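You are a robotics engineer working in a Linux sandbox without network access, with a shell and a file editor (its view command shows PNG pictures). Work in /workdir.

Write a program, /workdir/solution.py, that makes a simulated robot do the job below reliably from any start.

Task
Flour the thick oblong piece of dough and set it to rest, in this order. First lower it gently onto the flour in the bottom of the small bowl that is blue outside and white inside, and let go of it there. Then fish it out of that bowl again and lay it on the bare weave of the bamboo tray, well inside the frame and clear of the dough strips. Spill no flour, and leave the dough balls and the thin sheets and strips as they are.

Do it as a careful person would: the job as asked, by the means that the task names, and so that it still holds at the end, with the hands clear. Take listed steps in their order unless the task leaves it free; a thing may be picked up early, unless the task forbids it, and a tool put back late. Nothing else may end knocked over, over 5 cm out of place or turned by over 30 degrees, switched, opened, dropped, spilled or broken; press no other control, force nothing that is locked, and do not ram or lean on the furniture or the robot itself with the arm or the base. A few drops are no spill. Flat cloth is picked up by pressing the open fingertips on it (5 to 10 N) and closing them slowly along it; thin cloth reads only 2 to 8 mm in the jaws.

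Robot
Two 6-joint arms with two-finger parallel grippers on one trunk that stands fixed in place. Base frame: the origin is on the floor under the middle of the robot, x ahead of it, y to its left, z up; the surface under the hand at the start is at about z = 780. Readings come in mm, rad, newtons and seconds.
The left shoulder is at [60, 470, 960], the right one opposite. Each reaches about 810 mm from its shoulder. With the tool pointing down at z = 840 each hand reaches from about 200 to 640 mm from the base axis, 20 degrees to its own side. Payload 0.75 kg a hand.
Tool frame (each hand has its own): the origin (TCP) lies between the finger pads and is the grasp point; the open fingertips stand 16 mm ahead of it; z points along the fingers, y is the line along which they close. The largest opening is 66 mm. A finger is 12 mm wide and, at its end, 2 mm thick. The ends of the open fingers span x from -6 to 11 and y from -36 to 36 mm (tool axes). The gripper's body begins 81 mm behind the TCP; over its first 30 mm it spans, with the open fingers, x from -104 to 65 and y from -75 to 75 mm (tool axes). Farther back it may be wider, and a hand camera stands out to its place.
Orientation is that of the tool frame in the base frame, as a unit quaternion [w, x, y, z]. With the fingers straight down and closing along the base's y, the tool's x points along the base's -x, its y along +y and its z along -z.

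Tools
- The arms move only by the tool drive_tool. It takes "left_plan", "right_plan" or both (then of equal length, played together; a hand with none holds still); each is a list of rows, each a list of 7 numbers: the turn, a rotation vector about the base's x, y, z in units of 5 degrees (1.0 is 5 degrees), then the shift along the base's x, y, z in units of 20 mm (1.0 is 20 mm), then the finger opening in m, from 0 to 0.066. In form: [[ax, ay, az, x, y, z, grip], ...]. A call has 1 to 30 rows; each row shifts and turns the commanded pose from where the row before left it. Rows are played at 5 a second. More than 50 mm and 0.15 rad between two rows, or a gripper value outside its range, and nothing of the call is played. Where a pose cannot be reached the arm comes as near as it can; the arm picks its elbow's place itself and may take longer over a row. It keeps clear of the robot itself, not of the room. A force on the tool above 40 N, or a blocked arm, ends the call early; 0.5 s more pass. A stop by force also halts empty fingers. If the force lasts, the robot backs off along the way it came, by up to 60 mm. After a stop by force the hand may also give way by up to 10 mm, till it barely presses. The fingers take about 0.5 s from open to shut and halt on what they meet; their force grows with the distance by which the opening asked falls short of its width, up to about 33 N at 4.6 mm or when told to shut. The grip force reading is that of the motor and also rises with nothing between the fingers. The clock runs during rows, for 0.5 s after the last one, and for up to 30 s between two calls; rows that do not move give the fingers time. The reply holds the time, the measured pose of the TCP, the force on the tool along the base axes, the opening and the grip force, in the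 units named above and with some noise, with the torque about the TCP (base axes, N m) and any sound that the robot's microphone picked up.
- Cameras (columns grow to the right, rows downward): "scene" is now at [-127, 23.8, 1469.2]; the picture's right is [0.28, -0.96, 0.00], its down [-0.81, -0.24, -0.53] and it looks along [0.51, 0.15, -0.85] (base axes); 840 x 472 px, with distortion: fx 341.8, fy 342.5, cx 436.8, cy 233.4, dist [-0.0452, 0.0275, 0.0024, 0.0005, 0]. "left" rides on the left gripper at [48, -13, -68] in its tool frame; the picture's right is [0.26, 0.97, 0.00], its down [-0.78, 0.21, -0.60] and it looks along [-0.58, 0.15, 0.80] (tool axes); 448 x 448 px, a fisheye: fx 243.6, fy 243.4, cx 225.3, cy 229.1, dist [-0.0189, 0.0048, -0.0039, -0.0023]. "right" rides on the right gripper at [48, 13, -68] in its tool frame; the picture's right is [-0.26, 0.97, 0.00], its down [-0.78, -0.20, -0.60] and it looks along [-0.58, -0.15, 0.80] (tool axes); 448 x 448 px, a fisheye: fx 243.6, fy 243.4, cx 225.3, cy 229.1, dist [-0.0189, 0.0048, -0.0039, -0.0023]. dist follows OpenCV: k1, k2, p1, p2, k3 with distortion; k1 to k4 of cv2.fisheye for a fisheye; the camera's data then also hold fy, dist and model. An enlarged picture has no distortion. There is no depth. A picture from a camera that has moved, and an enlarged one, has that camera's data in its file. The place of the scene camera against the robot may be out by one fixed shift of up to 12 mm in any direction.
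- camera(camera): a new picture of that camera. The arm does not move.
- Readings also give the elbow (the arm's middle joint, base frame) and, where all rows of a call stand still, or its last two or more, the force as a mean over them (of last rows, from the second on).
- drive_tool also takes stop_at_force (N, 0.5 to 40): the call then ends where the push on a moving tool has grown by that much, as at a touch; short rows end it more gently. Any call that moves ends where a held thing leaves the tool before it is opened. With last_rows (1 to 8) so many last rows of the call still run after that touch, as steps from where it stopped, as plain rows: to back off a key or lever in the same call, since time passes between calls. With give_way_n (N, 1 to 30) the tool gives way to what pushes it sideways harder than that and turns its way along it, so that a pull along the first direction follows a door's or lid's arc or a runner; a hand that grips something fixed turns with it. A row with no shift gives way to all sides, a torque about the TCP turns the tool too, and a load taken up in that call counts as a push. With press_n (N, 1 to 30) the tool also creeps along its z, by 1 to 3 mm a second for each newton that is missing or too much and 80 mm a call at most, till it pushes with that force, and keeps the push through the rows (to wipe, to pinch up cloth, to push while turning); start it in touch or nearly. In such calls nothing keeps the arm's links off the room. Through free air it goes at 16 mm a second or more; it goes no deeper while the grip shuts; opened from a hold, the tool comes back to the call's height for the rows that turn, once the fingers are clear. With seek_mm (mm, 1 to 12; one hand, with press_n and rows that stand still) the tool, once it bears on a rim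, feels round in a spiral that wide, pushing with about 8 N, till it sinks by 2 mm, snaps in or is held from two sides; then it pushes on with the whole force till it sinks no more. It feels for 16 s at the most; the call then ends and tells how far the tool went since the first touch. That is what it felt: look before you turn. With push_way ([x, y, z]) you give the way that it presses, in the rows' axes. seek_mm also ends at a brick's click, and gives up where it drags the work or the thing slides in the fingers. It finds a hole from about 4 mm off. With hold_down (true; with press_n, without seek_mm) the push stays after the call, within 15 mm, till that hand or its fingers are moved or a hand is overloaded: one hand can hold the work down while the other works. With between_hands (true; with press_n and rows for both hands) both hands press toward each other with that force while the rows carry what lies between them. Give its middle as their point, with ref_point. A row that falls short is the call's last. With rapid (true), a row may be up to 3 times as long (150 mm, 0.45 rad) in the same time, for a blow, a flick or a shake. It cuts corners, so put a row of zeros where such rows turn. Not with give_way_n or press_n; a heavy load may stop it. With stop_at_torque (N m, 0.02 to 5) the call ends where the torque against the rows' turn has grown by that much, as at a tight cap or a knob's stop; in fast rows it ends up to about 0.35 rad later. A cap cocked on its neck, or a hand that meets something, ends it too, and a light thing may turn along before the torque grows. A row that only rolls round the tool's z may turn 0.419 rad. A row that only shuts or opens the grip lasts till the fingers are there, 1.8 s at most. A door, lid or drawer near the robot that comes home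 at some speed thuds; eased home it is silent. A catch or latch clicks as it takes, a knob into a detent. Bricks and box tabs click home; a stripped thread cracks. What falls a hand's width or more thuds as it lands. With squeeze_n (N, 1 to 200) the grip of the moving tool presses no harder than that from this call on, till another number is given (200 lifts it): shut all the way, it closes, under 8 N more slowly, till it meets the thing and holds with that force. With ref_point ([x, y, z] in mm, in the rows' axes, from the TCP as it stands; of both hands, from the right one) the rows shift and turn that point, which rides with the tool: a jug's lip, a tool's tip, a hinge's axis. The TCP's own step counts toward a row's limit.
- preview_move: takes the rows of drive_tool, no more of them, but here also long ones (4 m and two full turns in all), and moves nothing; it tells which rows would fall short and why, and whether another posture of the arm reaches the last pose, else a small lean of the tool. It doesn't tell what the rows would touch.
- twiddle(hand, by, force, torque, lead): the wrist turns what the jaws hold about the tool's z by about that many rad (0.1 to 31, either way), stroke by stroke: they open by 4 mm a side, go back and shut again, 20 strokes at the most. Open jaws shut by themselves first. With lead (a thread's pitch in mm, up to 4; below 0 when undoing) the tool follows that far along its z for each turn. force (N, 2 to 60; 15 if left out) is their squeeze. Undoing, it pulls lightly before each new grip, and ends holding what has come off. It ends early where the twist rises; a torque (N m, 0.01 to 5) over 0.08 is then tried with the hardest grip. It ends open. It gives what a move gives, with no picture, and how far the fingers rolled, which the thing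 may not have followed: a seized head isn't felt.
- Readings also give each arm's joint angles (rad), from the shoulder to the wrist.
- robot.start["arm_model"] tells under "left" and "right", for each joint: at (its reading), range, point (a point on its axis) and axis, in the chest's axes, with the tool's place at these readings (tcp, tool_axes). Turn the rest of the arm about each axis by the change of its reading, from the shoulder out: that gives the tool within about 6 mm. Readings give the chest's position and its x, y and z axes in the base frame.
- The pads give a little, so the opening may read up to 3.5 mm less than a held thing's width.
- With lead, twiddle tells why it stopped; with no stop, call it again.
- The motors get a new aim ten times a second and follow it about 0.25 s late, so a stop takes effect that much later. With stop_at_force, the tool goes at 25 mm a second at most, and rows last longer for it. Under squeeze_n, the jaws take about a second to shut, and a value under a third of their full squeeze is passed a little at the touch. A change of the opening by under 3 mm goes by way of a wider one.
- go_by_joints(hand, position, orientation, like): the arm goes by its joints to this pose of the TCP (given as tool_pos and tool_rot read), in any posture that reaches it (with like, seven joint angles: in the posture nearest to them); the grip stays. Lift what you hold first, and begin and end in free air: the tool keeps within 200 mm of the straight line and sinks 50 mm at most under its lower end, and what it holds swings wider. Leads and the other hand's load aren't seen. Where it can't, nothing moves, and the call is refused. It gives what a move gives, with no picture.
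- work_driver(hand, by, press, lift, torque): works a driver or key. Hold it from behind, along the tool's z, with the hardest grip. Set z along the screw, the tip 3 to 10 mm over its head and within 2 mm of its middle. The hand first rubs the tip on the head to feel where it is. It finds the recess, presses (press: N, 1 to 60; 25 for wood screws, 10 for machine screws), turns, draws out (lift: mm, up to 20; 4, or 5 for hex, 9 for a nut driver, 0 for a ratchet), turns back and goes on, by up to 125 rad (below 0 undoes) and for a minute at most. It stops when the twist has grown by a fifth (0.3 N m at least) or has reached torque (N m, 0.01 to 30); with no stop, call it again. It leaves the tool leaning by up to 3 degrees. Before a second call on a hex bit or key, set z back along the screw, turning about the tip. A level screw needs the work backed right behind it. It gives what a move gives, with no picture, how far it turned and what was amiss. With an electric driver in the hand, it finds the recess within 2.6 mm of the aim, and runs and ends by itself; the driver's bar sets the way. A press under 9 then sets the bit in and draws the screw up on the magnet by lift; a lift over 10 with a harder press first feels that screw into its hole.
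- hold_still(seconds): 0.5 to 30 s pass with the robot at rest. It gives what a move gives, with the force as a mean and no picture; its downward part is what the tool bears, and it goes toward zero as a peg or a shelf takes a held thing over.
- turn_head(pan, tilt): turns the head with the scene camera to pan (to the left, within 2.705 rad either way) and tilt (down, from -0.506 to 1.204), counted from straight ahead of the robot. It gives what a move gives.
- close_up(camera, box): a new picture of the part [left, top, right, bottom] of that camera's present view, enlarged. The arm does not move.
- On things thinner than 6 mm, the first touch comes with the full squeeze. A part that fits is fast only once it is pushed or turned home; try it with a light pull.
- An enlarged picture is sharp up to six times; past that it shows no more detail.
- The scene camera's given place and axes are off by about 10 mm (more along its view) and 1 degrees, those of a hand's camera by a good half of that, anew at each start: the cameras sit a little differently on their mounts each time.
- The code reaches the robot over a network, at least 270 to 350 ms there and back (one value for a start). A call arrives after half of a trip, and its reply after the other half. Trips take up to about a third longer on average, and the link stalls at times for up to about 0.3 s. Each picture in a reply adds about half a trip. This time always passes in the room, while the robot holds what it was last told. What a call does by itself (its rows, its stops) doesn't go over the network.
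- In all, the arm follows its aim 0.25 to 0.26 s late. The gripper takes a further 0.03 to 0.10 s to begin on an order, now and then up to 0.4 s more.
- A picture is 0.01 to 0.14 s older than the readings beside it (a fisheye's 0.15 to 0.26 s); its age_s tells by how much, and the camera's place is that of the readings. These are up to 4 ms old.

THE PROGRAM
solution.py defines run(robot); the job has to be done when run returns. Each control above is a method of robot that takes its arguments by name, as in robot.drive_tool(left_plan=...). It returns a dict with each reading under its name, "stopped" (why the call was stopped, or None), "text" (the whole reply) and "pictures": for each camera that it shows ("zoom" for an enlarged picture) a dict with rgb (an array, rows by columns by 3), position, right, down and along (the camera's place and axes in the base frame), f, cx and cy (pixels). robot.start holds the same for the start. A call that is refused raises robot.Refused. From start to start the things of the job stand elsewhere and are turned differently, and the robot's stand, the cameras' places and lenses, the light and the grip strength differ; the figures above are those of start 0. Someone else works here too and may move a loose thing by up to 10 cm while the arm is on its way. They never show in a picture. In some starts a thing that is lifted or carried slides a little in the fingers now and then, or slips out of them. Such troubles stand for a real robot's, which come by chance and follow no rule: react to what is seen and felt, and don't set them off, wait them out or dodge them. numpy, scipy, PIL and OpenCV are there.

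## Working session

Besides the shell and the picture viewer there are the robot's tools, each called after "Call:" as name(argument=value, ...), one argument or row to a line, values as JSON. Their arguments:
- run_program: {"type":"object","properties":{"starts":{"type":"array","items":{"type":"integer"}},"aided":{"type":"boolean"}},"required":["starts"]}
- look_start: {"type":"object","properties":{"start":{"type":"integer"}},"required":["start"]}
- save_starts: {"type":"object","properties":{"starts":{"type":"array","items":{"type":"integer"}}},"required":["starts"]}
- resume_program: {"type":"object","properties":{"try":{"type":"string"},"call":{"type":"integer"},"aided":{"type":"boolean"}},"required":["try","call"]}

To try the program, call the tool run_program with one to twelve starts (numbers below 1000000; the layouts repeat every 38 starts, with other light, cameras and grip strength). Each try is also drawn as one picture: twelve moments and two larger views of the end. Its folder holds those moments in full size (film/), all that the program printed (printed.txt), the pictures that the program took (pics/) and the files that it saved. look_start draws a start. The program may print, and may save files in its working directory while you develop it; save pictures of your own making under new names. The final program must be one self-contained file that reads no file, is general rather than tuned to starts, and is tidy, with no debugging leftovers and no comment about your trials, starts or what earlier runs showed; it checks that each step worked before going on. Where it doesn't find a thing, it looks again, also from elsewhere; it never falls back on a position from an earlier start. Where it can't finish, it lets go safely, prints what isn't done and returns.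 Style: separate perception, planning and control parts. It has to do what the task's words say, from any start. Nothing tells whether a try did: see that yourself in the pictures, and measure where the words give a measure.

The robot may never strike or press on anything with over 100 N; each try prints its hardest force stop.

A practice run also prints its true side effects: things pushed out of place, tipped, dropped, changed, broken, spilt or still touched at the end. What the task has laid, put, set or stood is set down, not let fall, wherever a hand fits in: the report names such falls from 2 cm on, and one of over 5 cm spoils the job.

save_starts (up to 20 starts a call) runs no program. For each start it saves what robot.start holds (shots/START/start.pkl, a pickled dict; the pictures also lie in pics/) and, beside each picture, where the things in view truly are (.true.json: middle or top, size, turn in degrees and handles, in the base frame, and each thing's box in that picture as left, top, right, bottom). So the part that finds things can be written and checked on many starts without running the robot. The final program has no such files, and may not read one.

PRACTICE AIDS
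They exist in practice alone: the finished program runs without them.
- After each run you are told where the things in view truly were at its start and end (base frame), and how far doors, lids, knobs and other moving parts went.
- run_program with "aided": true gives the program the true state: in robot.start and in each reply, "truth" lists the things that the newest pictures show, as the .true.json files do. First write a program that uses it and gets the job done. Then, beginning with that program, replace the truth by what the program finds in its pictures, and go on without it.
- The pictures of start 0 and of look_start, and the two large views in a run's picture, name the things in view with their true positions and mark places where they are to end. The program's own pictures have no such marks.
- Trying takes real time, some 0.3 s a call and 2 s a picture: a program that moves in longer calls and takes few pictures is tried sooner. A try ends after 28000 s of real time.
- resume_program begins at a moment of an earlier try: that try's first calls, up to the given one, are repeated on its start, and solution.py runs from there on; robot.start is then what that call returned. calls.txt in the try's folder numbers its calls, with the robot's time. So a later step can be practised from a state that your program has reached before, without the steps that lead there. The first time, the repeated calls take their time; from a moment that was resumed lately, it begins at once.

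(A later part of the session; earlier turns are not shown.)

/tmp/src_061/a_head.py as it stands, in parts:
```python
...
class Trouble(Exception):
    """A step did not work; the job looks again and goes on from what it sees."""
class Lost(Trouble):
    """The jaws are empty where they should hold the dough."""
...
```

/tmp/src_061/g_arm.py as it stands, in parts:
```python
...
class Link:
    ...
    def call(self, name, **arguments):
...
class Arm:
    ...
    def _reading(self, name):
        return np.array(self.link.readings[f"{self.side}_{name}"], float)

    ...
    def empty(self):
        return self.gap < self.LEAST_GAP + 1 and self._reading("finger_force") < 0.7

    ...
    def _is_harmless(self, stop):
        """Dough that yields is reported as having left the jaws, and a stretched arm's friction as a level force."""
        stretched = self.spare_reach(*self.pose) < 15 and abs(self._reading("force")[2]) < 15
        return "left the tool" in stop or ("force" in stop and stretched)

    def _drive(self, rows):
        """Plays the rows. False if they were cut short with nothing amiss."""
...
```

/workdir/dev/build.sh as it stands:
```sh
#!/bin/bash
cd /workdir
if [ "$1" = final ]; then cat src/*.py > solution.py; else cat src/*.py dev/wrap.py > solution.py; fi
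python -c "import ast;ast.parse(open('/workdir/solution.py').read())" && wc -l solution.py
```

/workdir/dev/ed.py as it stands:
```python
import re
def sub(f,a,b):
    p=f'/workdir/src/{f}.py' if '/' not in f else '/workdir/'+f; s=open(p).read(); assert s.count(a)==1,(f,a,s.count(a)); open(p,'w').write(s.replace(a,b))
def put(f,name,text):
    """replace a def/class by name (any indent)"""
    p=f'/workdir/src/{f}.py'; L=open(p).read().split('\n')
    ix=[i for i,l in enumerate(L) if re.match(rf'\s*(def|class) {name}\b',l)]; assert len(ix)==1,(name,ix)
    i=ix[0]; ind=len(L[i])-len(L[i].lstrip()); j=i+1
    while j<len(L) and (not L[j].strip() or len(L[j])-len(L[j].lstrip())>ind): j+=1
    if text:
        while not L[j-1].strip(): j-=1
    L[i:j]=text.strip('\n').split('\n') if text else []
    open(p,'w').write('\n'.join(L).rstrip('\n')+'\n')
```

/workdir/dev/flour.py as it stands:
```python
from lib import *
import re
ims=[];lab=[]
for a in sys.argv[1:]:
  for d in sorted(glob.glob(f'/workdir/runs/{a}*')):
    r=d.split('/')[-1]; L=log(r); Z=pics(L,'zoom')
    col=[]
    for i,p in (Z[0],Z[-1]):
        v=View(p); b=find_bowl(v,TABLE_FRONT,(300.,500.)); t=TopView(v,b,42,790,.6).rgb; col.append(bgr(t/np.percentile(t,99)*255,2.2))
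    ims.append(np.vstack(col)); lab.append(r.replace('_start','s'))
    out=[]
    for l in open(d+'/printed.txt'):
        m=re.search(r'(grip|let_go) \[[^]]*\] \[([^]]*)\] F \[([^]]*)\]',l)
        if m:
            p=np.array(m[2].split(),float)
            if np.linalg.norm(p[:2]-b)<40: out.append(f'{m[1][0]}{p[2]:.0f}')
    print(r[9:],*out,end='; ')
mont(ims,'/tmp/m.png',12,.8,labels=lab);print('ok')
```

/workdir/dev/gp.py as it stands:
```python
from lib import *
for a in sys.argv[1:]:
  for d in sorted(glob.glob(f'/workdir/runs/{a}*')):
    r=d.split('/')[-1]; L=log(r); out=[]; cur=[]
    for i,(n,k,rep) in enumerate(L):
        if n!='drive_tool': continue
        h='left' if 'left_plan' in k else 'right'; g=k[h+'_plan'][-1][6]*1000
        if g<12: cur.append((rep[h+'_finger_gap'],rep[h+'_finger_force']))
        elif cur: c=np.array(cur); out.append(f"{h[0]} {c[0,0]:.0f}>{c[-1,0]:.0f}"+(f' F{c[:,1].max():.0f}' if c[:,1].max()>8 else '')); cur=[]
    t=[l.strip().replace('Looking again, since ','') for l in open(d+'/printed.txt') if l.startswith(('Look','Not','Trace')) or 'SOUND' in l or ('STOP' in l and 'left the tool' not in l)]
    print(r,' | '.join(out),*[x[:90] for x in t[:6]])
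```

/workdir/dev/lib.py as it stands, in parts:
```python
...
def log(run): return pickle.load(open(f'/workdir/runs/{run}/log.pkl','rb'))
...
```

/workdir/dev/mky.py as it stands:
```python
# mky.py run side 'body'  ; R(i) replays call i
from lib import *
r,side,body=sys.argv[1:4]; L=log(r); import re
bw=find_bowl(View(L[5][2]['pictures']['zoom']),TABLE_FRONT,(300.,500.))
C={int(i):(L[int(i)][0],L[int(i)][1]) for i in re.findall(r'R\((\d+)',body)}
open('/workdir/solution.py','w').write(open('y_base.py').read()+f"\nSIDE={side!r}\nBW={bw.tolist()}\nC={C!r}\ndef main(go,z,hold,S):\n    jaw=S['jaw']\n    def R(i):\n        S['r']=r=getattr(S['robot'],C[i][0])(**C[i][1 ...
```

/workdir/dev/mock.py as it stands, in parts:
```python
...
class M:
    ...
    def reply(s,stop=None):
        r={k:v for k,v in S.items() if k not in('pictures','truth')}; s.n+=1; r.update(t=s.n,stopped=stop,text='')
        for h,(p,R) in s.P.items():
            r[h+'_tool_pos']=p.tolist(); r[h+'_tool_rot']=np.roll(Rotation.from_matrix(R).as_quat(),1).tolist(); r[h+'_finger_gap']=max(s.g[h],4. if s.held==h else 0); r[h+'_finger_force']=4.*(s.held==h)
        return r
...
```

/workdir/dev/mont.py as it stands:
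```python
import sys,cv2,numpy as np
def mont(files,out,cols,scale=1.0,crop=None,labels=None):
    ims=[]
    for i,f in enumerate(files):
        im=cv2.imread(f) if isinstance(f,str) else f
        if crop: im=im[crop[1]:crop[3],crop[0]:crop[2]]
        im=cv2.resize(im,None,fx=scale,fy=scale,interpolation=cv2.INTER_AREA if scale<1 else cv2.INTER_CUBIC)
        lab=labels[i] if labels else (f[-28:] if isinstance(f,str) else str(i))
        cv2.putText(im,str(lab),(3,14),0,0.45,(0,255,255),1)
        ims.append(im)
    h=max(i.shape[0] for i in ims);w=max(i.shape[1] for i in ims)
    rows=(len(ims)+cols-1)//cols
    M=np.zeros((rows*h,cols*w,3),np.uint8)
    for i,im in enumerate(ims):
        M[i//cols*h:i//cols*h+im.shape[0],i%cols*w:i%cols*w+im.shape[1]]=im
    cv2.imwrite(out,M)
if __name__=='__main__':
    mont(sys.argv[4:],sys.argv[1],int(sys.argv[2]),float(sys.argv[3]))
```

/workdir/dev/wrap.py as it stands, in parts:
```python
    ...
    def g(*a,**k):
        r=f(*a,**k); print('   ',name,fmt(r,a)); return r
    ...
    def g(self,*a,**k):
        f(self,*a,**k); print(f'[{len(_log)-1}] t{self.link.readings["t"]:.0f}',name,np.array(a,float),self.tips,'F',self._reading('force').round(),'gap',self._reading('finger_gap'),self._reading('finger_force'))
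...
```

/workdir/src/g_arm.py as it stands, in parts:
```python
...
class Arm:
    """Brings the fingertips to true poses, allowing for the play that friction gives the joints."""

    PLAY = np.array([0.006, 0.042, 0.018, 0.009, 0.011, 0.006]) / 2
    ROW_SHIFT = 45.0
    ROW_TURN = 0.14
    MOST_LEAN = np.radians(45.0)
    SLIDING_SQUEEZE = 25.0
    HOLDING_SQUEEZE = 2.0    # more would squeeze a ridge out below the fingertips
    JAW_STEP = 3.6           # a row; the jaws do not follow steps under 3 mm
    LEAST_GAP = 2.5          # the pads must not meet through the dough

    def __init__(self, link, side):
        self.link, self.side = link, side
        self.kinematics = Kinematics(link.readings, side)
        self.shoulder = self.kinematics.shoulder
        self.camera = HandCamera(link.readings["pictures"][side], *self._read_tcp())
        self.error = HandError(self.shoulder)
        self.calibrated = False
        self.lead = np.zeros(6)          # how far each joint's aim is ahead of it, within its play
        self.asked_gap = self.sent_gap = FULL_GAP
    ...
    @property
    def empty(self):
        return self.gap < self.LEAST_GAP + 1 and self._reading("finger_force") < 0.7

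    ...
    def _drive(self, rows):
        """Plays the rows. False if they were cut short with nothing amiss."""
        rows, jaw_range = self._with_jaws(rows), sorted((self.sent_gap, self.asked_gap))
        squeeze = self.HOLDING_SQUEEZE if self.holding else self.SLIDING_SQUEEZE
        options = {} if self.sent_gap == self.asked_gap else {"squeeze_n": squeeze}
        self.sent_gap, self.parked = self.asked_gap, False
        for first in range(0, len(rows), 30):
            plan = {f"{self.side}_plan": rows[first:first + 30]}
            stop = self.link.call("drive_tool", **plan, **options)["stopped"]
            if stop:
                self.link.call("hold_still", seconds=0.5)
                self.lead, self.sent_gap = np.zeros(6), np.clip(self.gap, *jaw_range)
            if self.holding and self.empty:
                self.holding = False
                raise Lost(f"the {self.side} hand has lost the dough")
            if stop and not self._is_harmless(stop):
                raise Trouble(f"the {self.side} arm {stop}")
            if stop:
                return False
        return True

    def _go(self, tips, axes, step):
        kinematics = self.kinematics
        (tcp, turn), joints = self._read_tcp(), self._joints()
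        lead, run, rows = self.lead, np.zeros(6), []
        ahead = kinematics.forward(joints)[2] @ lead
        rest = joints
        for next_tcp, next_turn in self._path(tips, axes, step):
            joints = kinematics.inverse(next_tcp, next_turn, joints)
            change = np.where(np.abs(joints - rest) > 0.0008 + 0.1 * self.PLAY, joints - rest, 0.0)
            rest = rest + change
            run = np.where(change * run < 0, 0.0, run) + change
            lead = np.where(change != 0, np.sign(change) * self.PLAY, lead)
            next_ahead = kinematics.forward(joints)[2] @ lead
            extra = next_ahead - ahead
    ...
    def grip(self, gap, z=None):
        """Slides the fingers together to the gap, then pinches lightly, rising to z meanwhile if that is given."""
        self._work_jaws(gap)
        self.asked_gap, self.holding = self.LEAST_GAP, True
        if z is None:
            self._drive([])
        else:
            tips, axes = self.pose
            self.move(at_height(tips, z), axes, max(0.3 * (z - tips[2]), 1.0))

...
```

```bash
cd /workdir/dev && python mky.py 062_start23 right "jaw(17,7,3.6,squeeze_n=25);go(0,7,1,squeeze_n=2);go(42,7,6);go(55,7,5);go(0,7,6,-100,100);go(0,7,4,100,-100);hold(15);go(0,7,4,-100,100);go(0,7,4,100,-100);z('a',0,1);go(-88,7,12);jaw(7,38,3.6,squeeze_n=25);hold(10);jaw(38,19,3.6);jaw(19,7,3.6,squeeze_n=2);go(42,7,6);go(55,7,5);go(0,7,6,-100,100);go(0,7,4,100,-100);hold(15);go(0,7,1);z('a',0,1)"
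```

```text
(no output)
```

Call:
resume_program(
  try="062_start23",
  call=31,
  aided=true,
)

```text
start 23: the program ran to its end; ended at 134 s after 23 calls; force stops 0; side effects: dough piece is still touched; picture: runs/063_start23/film.png
truly, at the start (base frame, mm): flattened dough piece middle [427.0, -215.0, 784.0]; cereal bowl middle [310.0, -8.0, 814.0], turned -112.0 degrees; bamboo tray middle [719.0, 419.0, 796.0], turned -87.0 degrees; purple spatula middle [522.0, -296.0, 784.0], turned -151.0 degrees; floury dough bowl middle [608.0, 58.0, 827.0], turned -90.0 degrees; dough lump middle [616.0, 74.0, 827.0]
truly, at the end (base frame, mm): flattened dough piece middle [416.0, -213.0, 873.0]; cereal bowl middle [310.0, -8.0, 814.0], turned -112.0 degrees; bamboo tray middle [719.0, 419.0, 796.0], turned -87.0 degrees; purple spatula middle [522.0, -296.0, 784.0], turned -151.0 degrees; dough sheet middle [676.0, -285.0, 782.0]; pasta machine crank middle [503.0, -495.0, 871.0], turned to -0.0 degrees (shut 0.0, open 360.0); floury dough bowl middle [608.0, 58.0, 827.0], turned -90.0 degrees; dough sheet middle [740.0, -285.0, 782.0]; dough lump middle [616.0, 74.0, 827.0]; plain roller middle [566.0, -548.0, 880.0], turned to -0.0 degrees (shut 0.0, open 360.0); dough sheet middle [804.0, -276.0, 782.0]; left wide noodle roller middle [563.0, -599.0, 887.0], turned to 0.0 degrees (shut 0.0, open 360.0); right wide noodle roller middle [562.0, -616.0, 887.0], turned to 0.0 degrees (shut 0.0, open 360.0)
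truly, parts that move: pasta machine crank turns from 0 (shut) to 360 (open) degrees: -0 at the start, -0 to -0 on the way, -0 at the end; right wide noodle roller turns from 0 (shut) to 360 (open) degrees: 0 at the start, 0 to 0 on the way, 0 at the end; plain roller turns from 0 (shut) to 360 (open) degrees: -0 at the start, -0 to -0 on the way, -0 at the end; left fine noodle roller turns from 0 (shut) to 360 (open) degrees: 0 at the start, 0 to 0 on the way, 0 at the end; thickness dial turns from 0 (shut) to 270 (open) degrees: 45 at the start, 45 to 45 on the way, 45 at the end; left wide noodle roller turns from 0 (shut) to 360 (open) degrees: 0 at the start, 0 to 0 on the way, 0 at the end
```

```bash
cd /workdir/dev && grep -v '^$' ../runs/063_start23/printed.txt | cut -c1-90
```

```text
60.6 [415.9, -206.8, 796.4] 3.7 14.6 None
61.6 [415.9, -206.9, 796.4] 7.1 0.8 None
63.5 [412.3, -210.3, 823.9] 7.2 1.3 None
65.3 [415.0, -208.7, 878.6] 7.2 0.6 None
67.3 [317.9, -109.4, 888.1] 7.2 0.6 None
68.9 [415.2, -205.8, 886.3] 7.2 1.0 None
86.3 [317.8, -110.4, 888.8] 7.2 1.4 None
87.9 [414.0, -206.4, 886.7] 7.2 1.1 None
   D [414.0, -214.0, 876.0] 898.0
91.6 [418.5, -204.5, 814.2] 7.2 1.2 None
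94.2 [418.2, -204.4, 812.0] 38.2 0.1 None
106.9 [417.3, -205.5, 810.3] 19.2 0.1 None
109.1 [416.2, -206.1, 809.1] 6.3 1.0 None
111.1 [412.2, -209.7, 832.9] 6.7 1.4 None
112.9 [414.8, -208.1, 887.2] 6.7 1.4 None
114.9 [317.7, -109.5, 898.3] 6.7 0.7 None
116.5 [414.0, -209.0, 893.6] 6.7 1.0 None
133.3 [416.8, -208.3, 897.1] 6.7 1.0 None
   D [416.0, -213.0, 873.0] 896.0
```

```bash
cd /workdir/dev && python - <<'E'
from ed import *
sub('g_arm','''    HOLDING_SQUEEZE = 2.0    # more would squeeze a ridge out below the fingertips
    JAW_STEP = 3.6           # a row; the jaws do not follow steps under 3 mm
    LEAST_GAP = 2.5          # the pads must not meet through the dough
''','''    HOLDING_SQUEEZE = 2.0
    HOLDING_GAP = 7.0        # a tighter pinch squeezes a ridge out below the fingertips
    LEAST_GAP = 3.0          # jaws that get this close with no force are empty
    JAW_STEP = 3.6           # a row; the jaws do not follow steps under 3 mm
''')
sub('g_arm','''    def empty(self):
        return self.gap < self.LEAST_GAP + 1 and self._reading("finger_force") < 0.7''','''    def slack(self):
        """Whether the jaws have closed as far as asked and press on nothing."""
        return self.gap < self.asked_gap + 1 and self._reading("finger_force") < 0.45''')
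sub('g_arm','''            if self.holding and self.empty:
                self.holding = False
                raise Lost(f"the {self.side} hand has lost the dough")
            if stop and not self._is_harmless(stop):
                raise Trouble(f"the {self.side} arm {stop}")
            if stop:
                return False
        return True
''','''            if stop and not self._is_harmless(stop):
                raise Trouble(f"the {self.side} arm {stop}")
            tightened = self.holding and self._tighten_if_slack()
            if stop or tightened:
                return False
        return True

    def _tighten_if_slack(self):
        if self.slack:
            self.link.call("hold_still", seconds=0.5)
        if not self.slack:
            return False
        if self.asked_gap == self.LEAST_GAP:
            self.holding = False
            raise Lost(f"the {self.side} hand has lost the dough")
        self.asked_gap = self.LEAST_GAP
        self._drive([np.zeros(6)] * 4)
        return True
''')
sub('g_arm','self.asked_gap, self.holding = self.LEAST_GAP, True','self.asked_gap, self.holding = self.HOLDING_GAP, True')
sub('dev/mock.py',"max(s.g[h],4. if s.held==h else 0)","max(s.g[h],9. if s.held==h else 0)")
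E
python - <<'E'
from lib import *
F=[]
for d in glob.glob('/workdir/runs/06[12]*'):
    L=log(d.split('/')[-1])
    for n,k,r in L:
        if 'left_finger_gap' in r:
            for h in('left','right'):
                if r[h+'_finger_gap']>30 and r[h+'_tool_pos'][2]>850: F.append(r[h+'_finger_force'])
print(len(F),np.percentile(F,[50,90,99,99.9,100]))
E
bash build.sh; timeout 550 python mock.py "none slip1 sliplow slipalways force" 2>&1 | grep -v 'picked\|released'
```

```text
2021 [0.1 0.1 0.2 0.2 0.3]
1367 solution.py
## none
Done: the floured dough rests on the tray's bare weave. | 82 | calls
## slip1
  EVENT slip1
Looking again, since the right hand has lost the dough. | Done: the floured dough rests on the tray's bare weave. | 106 | calls
## sliplow
  EVENT sliplow
Looking again, since the right hand has lost the dough. | Done: the floured dough rests on the tray's bare weave. | 107 | calls
## slipalways
Looking again, since the right hand has lost the dough. | Looking again, since the right hand has lost the dough. | Looking again, since the right hand has lost the dough. | Looking again, since the right hand has lost the dough. | Looking again, since the right hand has lost the dough. | Not done: the dough is neither floured nor seen to rest well inside the tray. | 362 | calls
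## force
  EVENT force
Looking again, since the right arm stopped: the arm is blocked. | Done: the floured dough rests on the tray's bare weave. | 113 | calls
```

Call:
run_program(
  starts=[104,105,106,107,108,110,111,112,114,117,129,133],
)

```text
start 104: the program ran to its end; ended at 173 s after 98 calls; force stops 0; side effects: none; picture: runs/064_start104/film.png
truly, at the start (base frame, mm): flattened dough piece middle [477.0, -215.0, 784.0]; cereal bowl middle [356.0, -31.0, 814.0], turned -36.0 degrees; bamboo tray middle [738.0, 454.0, 796.0], turned 83.0 degrees; floury dough bowl middle [658.0, 58.0, 827.0], turned -90.0 degrees; purple spatula middle [572.0, -296.0, 784.0], turned -151.0 degrees; dough lump middle [666.0, 74.0, 827.0]
truly, at the end (base frame, mm): flattened dough piece middle [606.0, 396.0, 799.0]; cereal bowl middle [356.0, -31.0, 814.0], turned -36.0 degrees; bamboo tray middle [738.0, 454.0, 796.0], turned 83.0 degrees; pasta machine crank middle [553.0, -495.0, 871.0], turned to -0.0 degrees (shut 0.0, open 360.0); left wide noodle roller middle [613.0, -599.0, 887.0], turned to 0.0 degrees (shut 0.0, open 360.0); right wide noodle roller middle [612.0, -616.0, 887.0], turned to 0.0 degrees (shut 0.0, open 360.0); plain roller middle [616.0, -548.0, 880.0], turned to -0.0 degrees (shut 0.0, open 360.0); left fine noodle roller middle [611.0, -635.0, 887.0], turned to 0.0 degrees (shut 0.0, open 360.0); right fine noodle roller middle [610.0, -652.0, 887.0], turned to 0.0 degrees (shut 0.0, open 360.0); rested dough strip middle [615.0, 573.0, 791.0], its own corners [[687.0, 550.0, 790.0], [690.0, 576.0, 790.0], [543.0, 596.0, 790.0], [540.0, 570.0, 790.0]], 100% lying open; rested dough strip middle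 [609.0, 498.0, 791.0], its own corners [[685.0, 472.0, 790.0], [689.0, 499.0, 791.0], [533.0, 522.0, 791.0], [529.0, 496.0, 791.0]], 100% lying open; rested dough strip middle [625.0, 534.0, 791.0], its own corners [[711.0, 508.0, 790.0], [714.0, 539.0, 791.0], [539.0, 559.0, 791.0], [535.0, 528.0, 791.0]], 100% lying open; rested dough strip middle [631.0, 610.0, 791.0], its own corners [[710.0, 581.0, 791.0], [714.0, 610.0, 791.0], [551.0, 637.0, 790.0], [547.0, 609.0, 791.0]], 100% lying open
truly, parts that move: pasta machine crank turns from 0 (shut) to 360 (open) degrees: -0 at the start, -0 to -0 on the way, -0 at the end; left wide noodle roller turns from 0 (shut) to 360 (open) degrees: 0 at the start, 0 to 0 on the way, 0 at the end; right wide noodle roller turns from 0 (shut) to 360 (open) degrees: 0 at the start, 0 to 0 on the way, 0 at the end; plain roller turns from 0 (shut) to 360 (open) degrees: -0 at the start, -0 to -0 on the way, -0 at the end; left fine noodle roller turns from 0 (shut) to 360 (open) degrees: 0 at the start, 0 to 0 on the way, 0 at the end; right fine noodle roller turns from 0 (shut) to 360 (open) degrees: 0 at the start, 0 to 0 on the way, 0 at the end; thickness dial turns from 0 (shut) to 270 (open) degrees: 45 at the start, 45 to 45 on the way, 45 at the end

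start 105: the program ran to its end; ended at 180 s after 96 calls; force stops 0; side effects: none; picture: runs/064_start105/film.png
truly, at the start (base frame, mm): flattened dough piece middle [427.0, -215.0, 784.0]; cereal bowl middle [302.0, 90.0, 814.0], turned 20.0 degrees; bamboo tray middle [730.0, 422.0, 796.0], turned -90.0 degrees; floury dough bowl middle [608.0, 58.0, 827.0], turned -90.0 degrees; purple spatula middle [522.0, -296.0, 784.0], turned -151.0 degrees; dough lump middle [616.0, 74.0, 827.0]
truly, at the end (base frame, mm): flattened dough piece middle [654.0, 480.0, 796.0]; cereal bowl middle [302.0, 90.0, 814.0], turned 20.0 degrees; bamboo tray middle [730.0, 422.0, 796.0], turned -90.0 degrees; pasta machine crank middle [503.0, -495.0, 871.0], turned to -0.0 degrees (shut 0.0, open 360.0); left wide noodle roller middle [563.0, -600.0, 887.0], turned to 0.0 degrees (shut 0.0, open 360.0); right wide noodle roller middle [562.0, -617.0, 887.0], turned to 0.0 degrees (shut 0.0, open 360.0); plain roller middle [566.0, -548.0, 880.0], turned to -0.0 degrees (shut 0.0, open 360.0); left fine noodle roller middle [561.0, -635.0, 887.0], turned to 0.0 degrees (shut 0.0, open 360.0); right fine noodle roller middle [560.0, -652.0, 887.0], turned to 0.0 degrees (shut 0.0, open 360.0); thickness dial middle [668.0, -536.0, 880.0], turned to 45.0 degrees (shut 0.0, open 270.0)
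truly, parts that move: pasta machine crank turns from 0 (shut) to 360 (open) degrees: -0 at the start, -0 to -0 on the way, -0 at the end; plain roller turns from 0 (shut) to 360 (open) degrees: -0 at the start, -0 to -0 on the way, -0 at the end; right fine noodle roller turns from 0 (shut) to 360 (open) degrees: 0 at the start, 0 to 0 on the way, 0 at the end; thickness dial turns from 0 (shut) to 270 (open) degrees: 45 at the start, 45 to 45 on the way, 45 at the end; left wide noodle roller turns from 0 (shut) to 360 (open) degrees: 0 at the start, 0 to 0 on the way, 0 at the end; right wide noodle roller turns from 0 (shut) to 360 (open) degrees: 0 at the start, 0 to 0 on the way, 0 at the end; left fine noodle roller turns from 0 (shut) to 360 (open) degrees: 0 at the start, 0 to 0 on the way, 0 at the end

start 106: the program ran to its end; ended at 171 s after 95 calls; force stops 0; side effects: none; picture: runs/064_start106/film.png
truly, at the start (base frame, mm): flattened dough piece middle [427.0, -215.0, 784.0]; cereal bowl middle [383.0, 21.0, 814.0], turned -5.0 degrees; bamboo tray middle [743.0, 440.0, 796.0], turned 86.0 degrees
truly, at the end (base frame, mm): flattened dough piece middle [626.0, 376.0, 796.0]; cereal bowl middle [383.0, 21.0, 814.0], turned -5.0 degrees; bamboo tray middle [743.0, 440.0, 796.0], turned 86.0 degrees; pasta machine crank middle [503.0, -495.0, 871.0], turned to -0.0 degrees (shut 0.0, open 360.0); left wide noodle roller middle [563.0, -600.0, 887.0], turned to 0.0 degrees (shut 0.0, open 360.0); right wide noodle roller middle [562.0, -617.0, 887.0], turned to 0.0 degrees (shut 0.0, open 360.0); plain roller middle [566.0, -548.0, 880.0], turned to -0.0 degrees (shut 0.0, open 360.0); left fine noodle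 roller middle [561.0, -635.0, 887.0], turned to 0.0 degrees (shut 0.0, open 360.0); right fine noodle roller middle [560.0, -652.0, 887.0], turned to 0.0 degrees (shut 0.0, open 360.0); thickness dial middle [668.0, -536.0, 880.0], turned to 45.0 degrees (shut 0.0, open 270.0); rested dough strip middle [613.0, 551.0, 791.0], its own corners [[686.0, 533.0, 790.0], [688.0, 559.0, 790.0], [539.0, 569.0, 790.0], [538.0, 544.0, 790.0]], 100% lying open; rested dough strip middle [612.0, 475.0, 791.0], its own corners [[689.0, 455.0, 790.0], [691.0, 481.0, 791.0], [534.0, 495.0, 791.0], [532.0, 468.0, 791.0]], 100% lying open; rested dough strip middle [626.0, 589.0, 791.0], its own corners [[707.0, 565.0, 791.0], [710.0, 594.0, 791.0], [545.0, 611.0, 790.0], [542.0, 582.0, 791.0]], 100% lying open; rested dough strip middle [625.0, 512.0, 791.0], its own corners [[713.0, 492.0, 790.0], [714.0, 523.0, 791.0], [537.0, 532.0, 791.0], [536.0, 501.0, 791.0]], 100% lying open
truly, parts that move: pasta machine crank turns from 0 (shut) to 360 (open) degrees: -0 at the start, -0 to -0 on the way, -0 at the end; right wide noodle roller turns from 0 (shut) to 360 (open) degrees: 0 at the start, 0 to 0 on the way, 0 at the end; plain roller turns from 0 (shut) to 360 (open) degrees: -0 at the start, -0 to -0 on the way, -0 at the end; thickness dial turns from 0 (shut) to 270 (open) degrees: 45 at the start, 45 to 45 on the way, 45 at the end; left wide noodle roller turns from 0 (shut) to 360 (open) degrees: 0 at the start, 0 to 0 on the way, 0 at the end; right fine noodle roller turns from 0 (shut) to 360 (open) degrees: 0 at the start, 0 to 0 on the way, 0 at the end; left fine noodle roller turns from 0 (shut) to 360 (open) degrees: 0 at the start, 0 to 0 on the way, 0 at the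 end

start 107: the program ran to its end; ended at 173 s after 95 calls; force stops 0; side effects: none; picture: runs/064_start107/film.png
truly, at the start (base frame, mm): flattened dough piece middle [427.0, -215.0, 784.0]; cereal bowl middle [346.0, 119.0, 814.0], turned -57.0 degrees; bamboo tray middle [730.0, 422.0, 796.0], turned -90.0 degrees; dough lump middle [616.0, 74.0, 827.0]; floury dough bowl middle [608.0, 58.0, 827.0], turned -90.0 degrees; purple spatula middle [522.0, -296.0, 784.0], turned -151.0 degrees
truly, at the end (base frame, mm): flattened dough piece middle [666.0, 482.0, 796.0]; cereal bowl middle [346.0, 119.0, 814.0], turned -57.0 degrees; bamboo tray middle [730.0, 422.0, 796.0], turned -90.0 degrees; pasta machine crank middle [503.0, -495.0, 871.0], turned to -0.0 degrees (shut 0.0, open 360.0); left wide noodle roller middle [563.0, -600.0, 887.0], turned to 0.0 degrees (shut 0.0, open 360.0); right wide noodle roller middle [562.0, -617.0, 887.0], turned to 0.0 degrees (shut 0.0, open 360.0); plain roller middle [566.0, -548.0, 880.0], turned to -0.0 degrees (shut 0.0, open 360.0); left fine noodle roller middle [561.0, -635.0, 887.0], turned to 0.0 degrees (shut 0.0, open 360.0); right fine noodle roller middle [560.0, -652.0, 887.0], turned to 0.0 degrees (shut 0.0, open 360.0); thickness dial middle [668.0, -536.0, 880.0], turned to 45.0 degrees (shut 0.0, open 270.0)
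truly, parts that move: pasta machine crank turns from 0 (shut) to 360 (open) degrees: -0 at the start, -0 to -0 on the way, -0 at the end; plain roller turns from 0 (shut) to 360 (open) degrees: -0 at the start, -0 to -0 on the way, -0 at the end; thickness dial turns from 0 (shut) to 270 (open) degrees: 45 at the start, 45 to 45 on the way, 45 at the end; right wide noodle roller turns from 0 (shut) to 360 (open) degrees: 0 at the start, 0 to 0 on the way, 0 at the end; right fine noodle roller turns from 0 (shut) to 360 (open) degrees: 0 at the start, 0 to 0 on the way, 0 at the end; left wide noodle roller turns from 0 (shut) to 360 (open) degrees: 0 at the start, 0 to 0 on the way, 0 at the end; left fine noodle roller turns from 0 (shut) to 360 (open) degrees: 0 at the start, 0 to 0 on the way, 0 at the end

start 108: the program ran to its end; ended at 177 s after 99 calls; force stops 0; side effects: none; picture: runs/064_start108/film.png
truly, at the start (base frame, mm): flattened dough piece middle [427.0, -215.0, 784.0]; cereal bowl middle [290.0, 100.0, 814.0], turned -100.0 degrees; bamboo tray middle [755.0, 444.0, 796.0], turned -90.0 degrees; floury dough bowl middle [608.0, 58.0, 827.0], turned -90.0 degrees; dough lump middle [616.0, 74.0, 827.0]; purple spatula middle [522.0, -296.0, 784.0], turned -151.0 degrees
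truly, at the end (base frame, mm): flattened dough piece middle [683.0, 488.0, 798.0]; cereal bowl middle [290.0, 100.0, 814.0], turned -100.0 degrees; bamboo tray middle [755.0, 444.0, 796.0], turned -90.0 degrees; pasta machine crank middle [503.0, -495.0, 871.0], turned to -0.0 degrees (shut 0.0, open 360.0); left wide noodle roller middle [563.0, -599.0, 887.0], turned to 0.0 degrees (shut 0.0, open 360.0); right wide noodle roller middle [562.0, -616.0, 887.0], turned to 0.0 degrees (shut 0.0, open 360.0); plain roller middle [566.0, -548.0, 880.0], turned to -0.0 degrees (shut 0.0, open 360.0); left fine noodle roller middle [561.0, -635.0, 887.0], turned to 0.0 degrees (shut 0.0, open 360.0); right fine noodle roller middle [560.0, -652.0, 887.0], turned to 0.0 degrees (shut 0.0, open 360.0); thickness dial middle [668.0, -536.0, 880.0], turned to 45.0 degrees (shut 0.0, open 270.0)
truly, parts that move: pasta machine crank turns from 0 (shut) to 360 (open) degrees: -0 at the start, -0 to -0 on the way, -0 at the end; plain roller turns from 0 (shut) to 360 (open) degrees: -0 at the start, -0 to -0 on the way, -0 at the end; thickness dial turns from 0 (shut) to 270 (open) degrees: 45 at the start, 45 to 45 on the way, 45 at the end; right wide noodle roller turns from 0 (shut) to 360 (open) degrees: 0 at the start, 0 to 0 on the way, 0 at the end; right fine noodle roller turns from 0 (shut) to 360 (open) degrees: 0 at the start, 0 to 0 on the way, 0 at the end; left wide noodle roller turns from 0 (shut) to 360 (open) degrees: 0 at the start, 0 to 0 on the way, 0 at the end; left fine noodle roller turns from 0 (shut) to 360 (open) degrees: 0 at the start, 0 to 0 on the way, 0 at the end

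start 110: the program ran to its end; ended at 223 s after 122 calls; force stops 0; side effects: none; picture: runs/064_start110/film.png
truly, at the start (base frame, mm): flattened dough piece middle [427.0, -215.0, 784.0]; cereal bowl middle [369.0, 94.0, 814.0], turned 107.0 degrees; bamboo tray middle [741.0, 439.0, 796.0], turned 89.0 degrees; dough lump middle [616.0, 74.0, 827.0]; floury dough bowl middle [608.0, 58.0, 827.0], turned -90.0 degrees; rested dough strip middle [608.0, 468.0, 791.0], its own corners [[687.0, 451.0, 790.0], [687.0, 478.0, 791.0], [530.0, 484.0, 791.0], [529.0, 457.0, 791.0]], 100% lying open; purple spatula middle [522.0, -296.0, 784.0], turned -151.0 degrees
truly, at the end (base frame, mm): flattened dough piece middle [623.0, 377.0, 797.0]; cereal bowl middle [369.0, 94.0, 814.0], turned 107.0 degrees; bamboo tray middle [741.0, 439.0, 796.0], turned 89.0 degrees; pasta machine crank middle [503.0, -495.0, 871.0], turned to -0.0 degrees (shut 0.0, open 360.0); left wide noodle roller middle [563.0, -600.0, 887.0], turned to 0.0 degrees (shut 0.0, open 360.0); right wide noodle roller middle [562.0, -617.0, 887.0], turned to 0.0 degrees (shut 0.0, open 360.0); plain roller middle [566.0, -548.0, 880.0], turned to -0.0 degrees (shut 0.0, open 360.0); left fine noodle roller middle [561.0, -635.0, 887.0], turned to 0.0 degrees (shut 0.0, open 360.0); right fine noodle roller middle [560.0, -652.0, 887.0], turned to 0.0 degrees (shut 0.0, open 360.0); rested dough strip middle [605.0, 544.0, 791.0], its own corners [[680.0, 529.0, 790.0], [680.0, 555.0, 790.0], [531.0, 558.0, 790.0], [531.0, 532.0, 790.0]], 100% lying open; thickness dial middle [668.0, -536.0, 880.0], turned to 45.0 degrees (shut 0.0, open 270.0); rested dough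 strip middle [617.0, 581.0, 791.0], its own corners [[699.0, 562.0, 791.0], [700.0, 591.0, 791.0], [535.0, 600.0, 790.0], [533.0, 571.0, 791.0]], 100% lying open; rested dough strip middle [608.0, 468.0, 791.0], its own corners [[687.0, 451.0, 790.0], [687.0, 478.0, 791.0], [530.0, 484.0, 791.0], [529.0, 457.0, 791.0]], 100% lying open; rested dough strip middle [620.0, 505.0, 791.0], its own corners [[708.0, 489.0, 790.0], [708.0, 520.0, 791.0], [531.0, 520.0, 791.0], [532.0, 489.0, 791.0]], 100% lying open
truly, parts that move: pasta machine crank turns from 0 (shut) to 360 (open) degrees: -0 at the start, -0 to -0 on the way, -0 at the end; right fine noodle roller turns from 0 (shut) to 360 (open) degrees: 0 at the start, 0 to 0 on the way, 0 at the end; left wide noodle roller turns from 0 (shut) to 360 (open) degrees: 0 at the start, 0 to 0 on the way, 0 at the end; right wide noodle roller turns from 0 (shut) to 360 (open) degrees: 0 at the start, 0 to 0 on the way, 0 at the end; plain roller turns from 0 (shut) to 360 (open) degrees: -0 at the start, -0 to -0 on the way, -0 at the end; thickness dial turns from 0 (shut) to 270 (open) degrees: 45 at the start, 45 to 45 on the way, 45 at the end; left fine noodle roller turns from 0 (shut) to 360 (open) degrees: 0 at the start, 0 to 0 on the way, 0 at the end

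start 111: the program ran to its end; ended at 167 s after 90 calls; force stops 0; side effects: none; picture: runs/064_start111/film.png
truly, at the start (base frame, mm): flattened dough piece middle [427.0, -215.0, 784.0]; cereal bowl middle [328.0, 64.0, 814.0], turned 55.0 degrees; bamboo tray middle [730.0, 423.0, 796.0], turned -90.0 degrees; floury dough bowl middle [608.0, 58.0, 827.0], turned -90.0 degrees; dough lump middle [616.0, 74.0, 827.0]; purple spatula middle [522.0, -296.0, 784.0], turned -151.0 degrees
truly, at the end (base frame, mm): flattened dough piece middle [674.0, 468.0, 798.0]; cereal bowl middle [328.0, 64.0, 814.0], turned 55.0 degrees; bamboo tray middle [730.0, 423.0, 796.0], turned -90.0 degrees; pasta machine crank middle [503.0, -495.0, 871.0], turned to -0.0 degrees (shut 0.0, open 360.0); left wide noodle roller middle [563.0, -599.0, 887.0], turned to 0.0 degrees (shut 0.0, open 360.0); right wide noodle roller middle [562.0, -616.0, 887.0], turned to 0.0 degrees (shut 0.0, open 360.0); plain roller middle [566.0, -548.0, 880.0], turned to -0.0 degrees (shut 0.0, open 360.0); left fine noodle roller middle [561.0, -635.0, 887.0], turned to 0.0 degrees (shut 0.0, open 360.0); right fine noodle roller middle [560.0, -652.0, 887.0], turned to 0.0 degrees (shut 0.0, open 360.0); thickness dial middle [668.0, -536.0, 880.0], turned to 45.0 degrees (shut 0.0, open 270.0)
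truly, parts that move: pasta machine crank turns from 0 (shut) to 360 (open) degrees: -0 at the start, -0 to -0 on the way, -0 at the end; plain roller turns from 0 (shut) to 360 (open) degrees: -0 at the start, -0 to -0 on the way, -0 at the end; right fine noodle roller turns from 0 (shut) to 360 (open) degrees: 0 at the start, 0 to 0 on the way, 0 at the end; left wide noodle roller turns from 0 (shut) to 360 (open) degrees: 0 at the start, 0 to 0 on the way, 0 at the end; right wide noodle roller turns from 0 (shut) to 360 (open) degrees: 0 at the start, 0 to 0 on the way, 0 at the end; left fine noodle roller turns from 0 (shut) to 360 (open) degrees: 0 at the start, 0 to 0 on the way, 0 at the end; thickness dial turns from 0 (shut) to 270 (open) degrees: 45 at the start, 45 to 45 on the way, 45 at the end

start 112: the program ran to its end; ended at 162 s after 92 calls; force stops 0; side effects: none; picture: runs/064_start112/film.png
truly, at the start (base frame, mm): flattened dough piece middle [427.0, -165.0, 784.0]; cereal bowl middle [339.0, 76.0, 814.0], turned -164.0 degrees; bamboo tray middle [645.0, 496.0, 796.0], turned 88.0 degrees; purple spatula middle [522.0, -246.0, 784.0], turned -151.0 degrees; floury dough bowl middle [608.0, 108.0, 827.0], turned -90.0 degrees; dough lump middle [616.0, 124.0, 827.0]; rested dough strip middle [513.0, 527.0, 791.0], its own corners [[591.0, 509.0, 790.0], [592.0, 536.0, 791.0], [434.0, 544.0, 791.0], [433.0, 517.0, 791.0]], 100% lying open; rested dough strip middle [525.0, 564.0, 791.0], its own corners [[613.0, 547.0, 790.0], [613.0, 578.0, 791.0], [437.0, 581.0, 791.0], [436.0, 550.0, 791.0]], 100% lying open
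truly, at the end (base frame, mm): flattened dough piece middle [649.0, 422.0, 796.0]; cereal bowl middle [339.0, 76.0, 814.0], turned -164.0 degrees; bamboo tray middle [645.0, 496.0, 796.0], turned 88.0 degrees; pasta machine crank middle [503.0, -445.0, 871.0], turned to -0.0 degrees (shut 0.0, open 360.0); left fine noodle roller middle [561.0, -585.0, 887.0], turned to 0.0 degrees (shut 0.0, open 360.0); right wide noodle roller middle [562.0, -567.0, 887.0], turned to 0.0 degrees (shut 0.0, open 360.0); right fine noodle roller middle [560.0, -602.0, 887.0], turned to 0.0 degrees (shut 0.0, open 360.0); left wide noodle roller middle [563.0, -550.0, 887.0], turned to 0.0 degrees (shut 0.0, open 360.0); plain roller middle [566.0, -498.0, 880.0], turned to -0.0 degrees (shut 0.0, open 360.0); rested dough strip middle [513.0, 527.0, 791.0], its own corners [[591.0, 509.0, 790.0], [592.0, 536.0, 791.0], [434.0, 544.0, 791.0], [433.0, 517.0, 791.0]], 100% lying open; rested dough strip middle [511.0, 603.0, 791.0], its own corners [[585.0, 587.0, 790.0], [586.0, 613.0, 790.0], [437.0, 618.0, 790.0], [437.0, 593.0, 790.0]], 100% lying open; rested dough strip middle [525.0, 564.0, 791.0], its own corners [[613.0, 547.0, 790.0], [613.0, 578.0, 791.0], [437.0, 581.0, 791.0], [436.0, 550.0, 791.0]], 100% lying open; rested dough strip middle [523.0, 641.0, 791.0], its own corners [[605.0, 620.0, 791.0], [607.0, 649.0, 791.0], [441.0, 660.0, 790.0], [440.0, 632.0, 791.0]], 100% lying open; thickness dial middle [668.0, -486.0, 880.0], turned to 45.0 degrees (shut 0.0, open 270.0)
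truly, parts that move: pasta machine crank turns from 0 (shut) to 360 (open) degrees: -0 at the start, -0 to -0 on the way, -0 at the end; right wide noodle roller turns from 0 (shut) to 360 (open) degrees: 0 at the start, 0 to 0 on the way, 0 at the end; left fine noodle roller turns from 0 (shut) to 360 (open) degrees: 0 at the start, 0 to 0 on the way, 0 at the end; left wide noodle roller turns from 0 (shut) to 360 (open) degrees: 0 at the start, 0 to 0 on the way, 0 at the end; right fine noodle roller turns from 0 (shut) to 360 (open) degrees: 0 at the start, 0 to 0 on the way, 0 at the end; plain roller turns from 0 (shut) to 360 (open) degrees: -0 at the start, -0 to -0 on the way, -0 at the end; thickness dial turns from 0 (shut) to 270 (open) degrees: 45 at the start, 45 to 45 on the way, 45 at the end

start 114: the program ran to its end; ended at 227 s after 129 calls; force stops 0; side effects: none; picture: runs/064_start114/film.png
truly, at the start (base frame, mm): flattened dough piece middle [427.0, -165.0, 784.0]; cereal bowl middle [283.0, 183.0, 814.0], turned -112.0 degrees; bamboo tray middle [730.0, 472.0, 796.0], turned -90.0 degrees; floury dough bowl middle [608.0, 108.0, 827.0], turned -90.0 degrees; dough lump middle [616.0, 124.0, 827.0]; purple spatula middle [522.0, -246.0, 784.0], turned -151.0 degrees
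truly, at the end (base frame, mm): flattened dough piece middle [670.0, 494.0, 798.0]; cereal bowl middle [283.0, 183.0, 814.0], turned -112.0 degrees; bamboo tray middle [730.0, 472.0, 796.0], turned -90.0 degrees; pasta machine crank middle [503.0, -445.0, 871.0], turned to -0.0 degrees (shut 0.0, open 360.0); left fine noodle roller middle [561.0, -585.0, 887.0], turned to 0.0 degrees (shut 0.0, open 360.0); right wide noodle roller middle [562.0, -567.0, 887.0], turned to 0.0 degrees (shut 0.0, open 360.0); right fine noodle roller middle [560.0, -602.0, 887.0], turned to 0.0 degrees (shut 0.0, open 360.0); left wide noodle roller middle [563.0, -550.0, 887.0], turned to 0.0 degrees (shut 0.0, open 360.0); plain roller middle [566.0, -498.0, 880.0], turned to -0.0 degrees (shut 0.0, open 360.0); thickness dial middle [668.0, -486.0, 880.0], turned to 45.0 degrees (shut 0.0, open 270.0)
truly, parts that move: pasta machine crank turns from 0 (shut) to 360 (open) degrees: -0 at the start, -0 to -0 on the way, -0 at the end; left fine noodle roller turns from 0 (shut) to 360 (open) degrees: 0 at the start, 0 to 0 on the way, 0 at the end; right wide noodle roller turns from 0 (shut) to 360 (open) degrees: 0 at the start, 0 to 0 on the way, 0 at the end; right fine noodle roller turns from 0 (shut) to 360 (open) degrees: 0 at the start, 0 to 0 on the way, 0 at the end; left wide noodle roller turns from 0 (shut) to 360 (open) degrees: 0 at the start, 0 to 0 on the way, 0 at the end; plain roller turns from 0 (shut) to 360 (open) degrees: -0 at the start, -0 to -0 on the way, -0 at the end; thickness dial turns from 0 (shut) to 270 (open) degrees: 45 at the start, 45 to 45 on the way, 45 at the end

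start 117: the program ran to its end; ended at 181 s after 99 calls; force stops 0; side effects: none; picture: runs/064_start117/film.png
truly, at the start (base frame, mm): flattened dough piece middle [427.0, -215.0, 784.0]; cereal bowl middle [303.0, 143.0, 814.0], turned -30.0 degrees; bamboo tray middle [680.0, 440.0, 796.0], turned -95.0 degrees; floury dough bowl middle [608.0, 58.0, 827.0], turned -90.0 degrees; dough lump middle [616.0, 74.0, 827.0]; purple spatula middle [522.0, -296.0, 784.0], turned -151.0 degrees
truly, at the end (base frame, mm): flattened dough piece middle [624.0, 481.0, 796.0]; cereal bowl middle [303.0, 143.0, 814.0], turned -30.0 degrees; bamboo tray middle [680.0, 440.0, 796.0], turned -95.0 degrees; pasta machine crank middle [503.0, -495.0, 871.0], turned to -0.0 degrees (shut 0.0, open 360.0); left wide noodle roller middle [563.0, -600.0, 887.0], turned to 0.0 degrees (shut 0.0, open 360.0); right wide noodle roller middle [562.0, -617.0, 887.0], turned to 0.0 degrees (shut 0.0, open 360.0); left fine noodle roller middle [561.0, -635.0, 887.0], turned to 0.0 degrees (shut 0.0, open 360.0); plain roller middle [566.0, -548.0, 880.0], turned to -0.0 degrees (shut 0.0, open 360.0); right fine noodle roller middle [560.0, -652.0, 887.0], turned to 0.0 degrees (shut 0.0, open 360.0); thickness dial middle [668.0, -536.0, 880.0], turned to 45.0 degrees (shut 0.0, open 270.0)
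truly, parts that move: pasta machine crank turns from 0 (shut) to 360 (open) degrees: -0 at the start, -0 to -0 on the way, -0 at the end; right wide noodle roller turns from 0 (shut) to 360 (open) degrees: 0 at the start, 0 to 0 on the way, 0 at the end; left fine noodle roller turns from 0 (shut) to 360 (open) degrees: 0 at the start, 0 to 0 on the way, 0 at the end; plain roller turns from 0 (shut) to 360 (open) degrees: -0 at the start, -0 to -0 on the way, -0 at the end; right fine noodle roller turns from 0 (shut) to 360 (open) degrees: 0 at the start, 0 to 0 on the way, 0 at the end; thickness dial turns from 0 (shut) to 270 (open) degrees: 45 at the start, 45 to 45 on the way, 45 at the end; left wide noodle roller turns from 0 (shut) to 360 (open) degrees: 0 at the start, 0 to 0 on the way, 0 at the end

start 129: the program ran to its end; ended at 161 s after 92 calls; force stops 0; side effects: none; picture: runs/064_start129/film.png
truly, at the start (base frame, mm): flattened dough piece middle [477.0, -215.0, 784.0]; cereal bowl middle [392.0, -64.0, 814.0], turned 149.0 degrees; bamboo tray middle [783.0, 412.0, 796.0], turned -89.0 degrees; purple spatula middle [572.0, -296.0, 784.0], turned -151.0 degrees
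truly, at the end (base frame, mm): flattened dough piece middle [678.0, 465.0, 797.0]; cereal bowl middle [392.0, -64.0, 814.0], turned 149.0 degrees; bamboo tray middle [783.0, 412.0, 796.0], turned -89.0 degrees; pasta machine crank middle [553.0, -495.0, 871.0], turned to -0.0 degrees (shut 0.0, open 360.0); left wide noodle roller middle [613.0, -599.0, 887.0], turned to 0.0 degrees (shut 0.0, open 360.0); right wide noodle roller middle [612.0, -616.0, 887.0], turned to 0.0 degrees (shut 0.0, open 360.0); plain roller middle [616.0, -548.0, 880.0], turned to -0.0 degrees (shut 0.0, open 360.0); left fine noodle roller middle [611.0, -635.0, 887.0], turned to 0.0 degrees (shut 0.0, open 360.0); right fine noodle roller middle [610.0, -652.0, 887.0], turned to 0.0 degrees (shut 0.0, open 360.0)
truly, parts that move: pasta machine crank turns from 0 (shut) to 360 (open) degrees: -0 at the start, -0 to -0 on the way, -0 at the end; left wide noodle roller turns from 0 (shut) to 360 (open) degrees: 0 at the start, 0 to 0 on the way, 0 at the end; right wide noodle roller turns from 0 (shut) to 360 (open) degrees: 0 at the start, 0 to 0 on the way, 0 at the end; plain roller turns from 0 (shut) to 360 (open) degrees: -0 at the start, -0 to -0 on the way, -0 at the end; left fine noodle roller turns from 0 (shut) to 360 (open) degrees: 0 at the start, 0 to 0 on the way, 0 at the end; right fine noodle roller turns from 0 (shut) to 360 (open) degrees: 0 at the start, 0 to 0 on the way, 0 at the end; thickness dial turns from 0 (shut) to 270 (open) degrees: 45 at the start, 45 to 45 on the way, 45 at the end

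start 133: the program ran to its end; ended at 220 s after 124 calls; force stops 0; side effects: none; picture: runs/064_start133/film.png
truly, at the start (base frame, mm): flattened dough piece middle [477.0, -265.0, 784.0]; cereal bowl middle [436.0, -109.0, 814.0], turned -1.0 degrees; bamboo tray middle [780.0, 373.0, 796.0], turned -90.0 degrees; purple spatula middle [572.0, -346.0, 784.0], turned -151.0 degrees; floury dough bowl middle [658.0, 8.0, 827.0], turned -90.0 degrees; dough lump middle [666.0, 24.0, 827.0]
truly, at the end (base frame, mm): flattened dough piece middle [677.0, 440.0, 798.0]; cereal bowl middle [436.0, -109.0, 814.0], turned -1.0 degrees; bamboo tray middle [780.0, 372.0, 796.0], turned -90.0 degrees; pasta machine crank middle [553.0, -545.0, 871.0], turned to -0.0 degrees (shut 0.0, open 360.0); plain roller middle [616.0, -598.0, 880.0], turned to -0.0 degrees (shut 0.0, open 360.0); left wide noodle roller middle [613.0, -649.0, 887.0], turned to 0.0 degrees (shut 0.0, open 360.0); right wide noodle roller middle [612.0, -666.0, 887.0], turned to 0.0 degrees (shut 0.0, open 360.0); left fine noodle roller middle [611.0, -685.0, 887.0], turned to 0.0 degrees (shut 0.0, open 360.0); right fine noodle roller middle [610.0, -702.0, 887.0], turned to 0.0 degrees (shut 0.0, open 360.0)
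truly, parts that move: pasta machine crank turns from 0 (shut) to 360 (open) degrees: -0 at the start, -0 to -0 on the way, -0 at the end; plain roller turns from 0 (shut) to 360 (open) degrees: -0 at the start, -0 to -0 on the way, -0 at the end; right wide noodle roller turns from 0 (shut) to 360 (open) degrees: 0 at the start, 0 to 0 on the way, 0 at the end; left wide noodle roller turns from 0 (shut) to 360 (open) degrees: 0 at the start, 0 to 0 on the way, 0 at the end; right fine noodle roller turns from 0 (shut) to 360 (open) degrees: 0 at the start, 0 to 0 on the way, 0 at the end; thickness dial turns from 0 (shut) to 270 (open) degrees: 45 at the start, 45 to 45 on the way, 45 at the end; kitchen scale tare button slides from 0 (shut) to 2 (open) mm: -0 at the start, -0 to -0 on the way, -0 at the end; left fine noodle roller turns from 0 (shut) to 360 (open) degrees: 0 at the start, 0 to 0 on the way, 0 at the end
```

```bash
cd /workdir/dev && python gp.py 064 && python flour.py 064
```

```text
064_start104 r 11>6 | l 6>7
064_start105 r 8>8 | l 8>7
064_start106 r 9>9 | l 9>6
064_start107 r 12>11 | l 11>6
064_start108 r 11>7 | l 7>7
064_start110 r 10>10 | r 9>9 | l 11>7
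064_start111 r 14>10 | l 10>10
064_start112 r 11>11 | l 10>10
064_start114 r 12>8 | l 9>8 | l 7>5
064_start117 r 11>10 | l 10>6
064_start129 r 12>11 | l 11>11
064_start133 r 15>11 | r 11>11 | l 12>8
104 l802 g800; 105 l798 g804; 106 l800 g808; 107 l799 g810; 108 l802 g813; 110 l797 g806; 111 l801 g809; 112 l803 g809; 114 l803 g811; 117 l799 g811; 129 l800 g806; 133 l800 g810; ok
```

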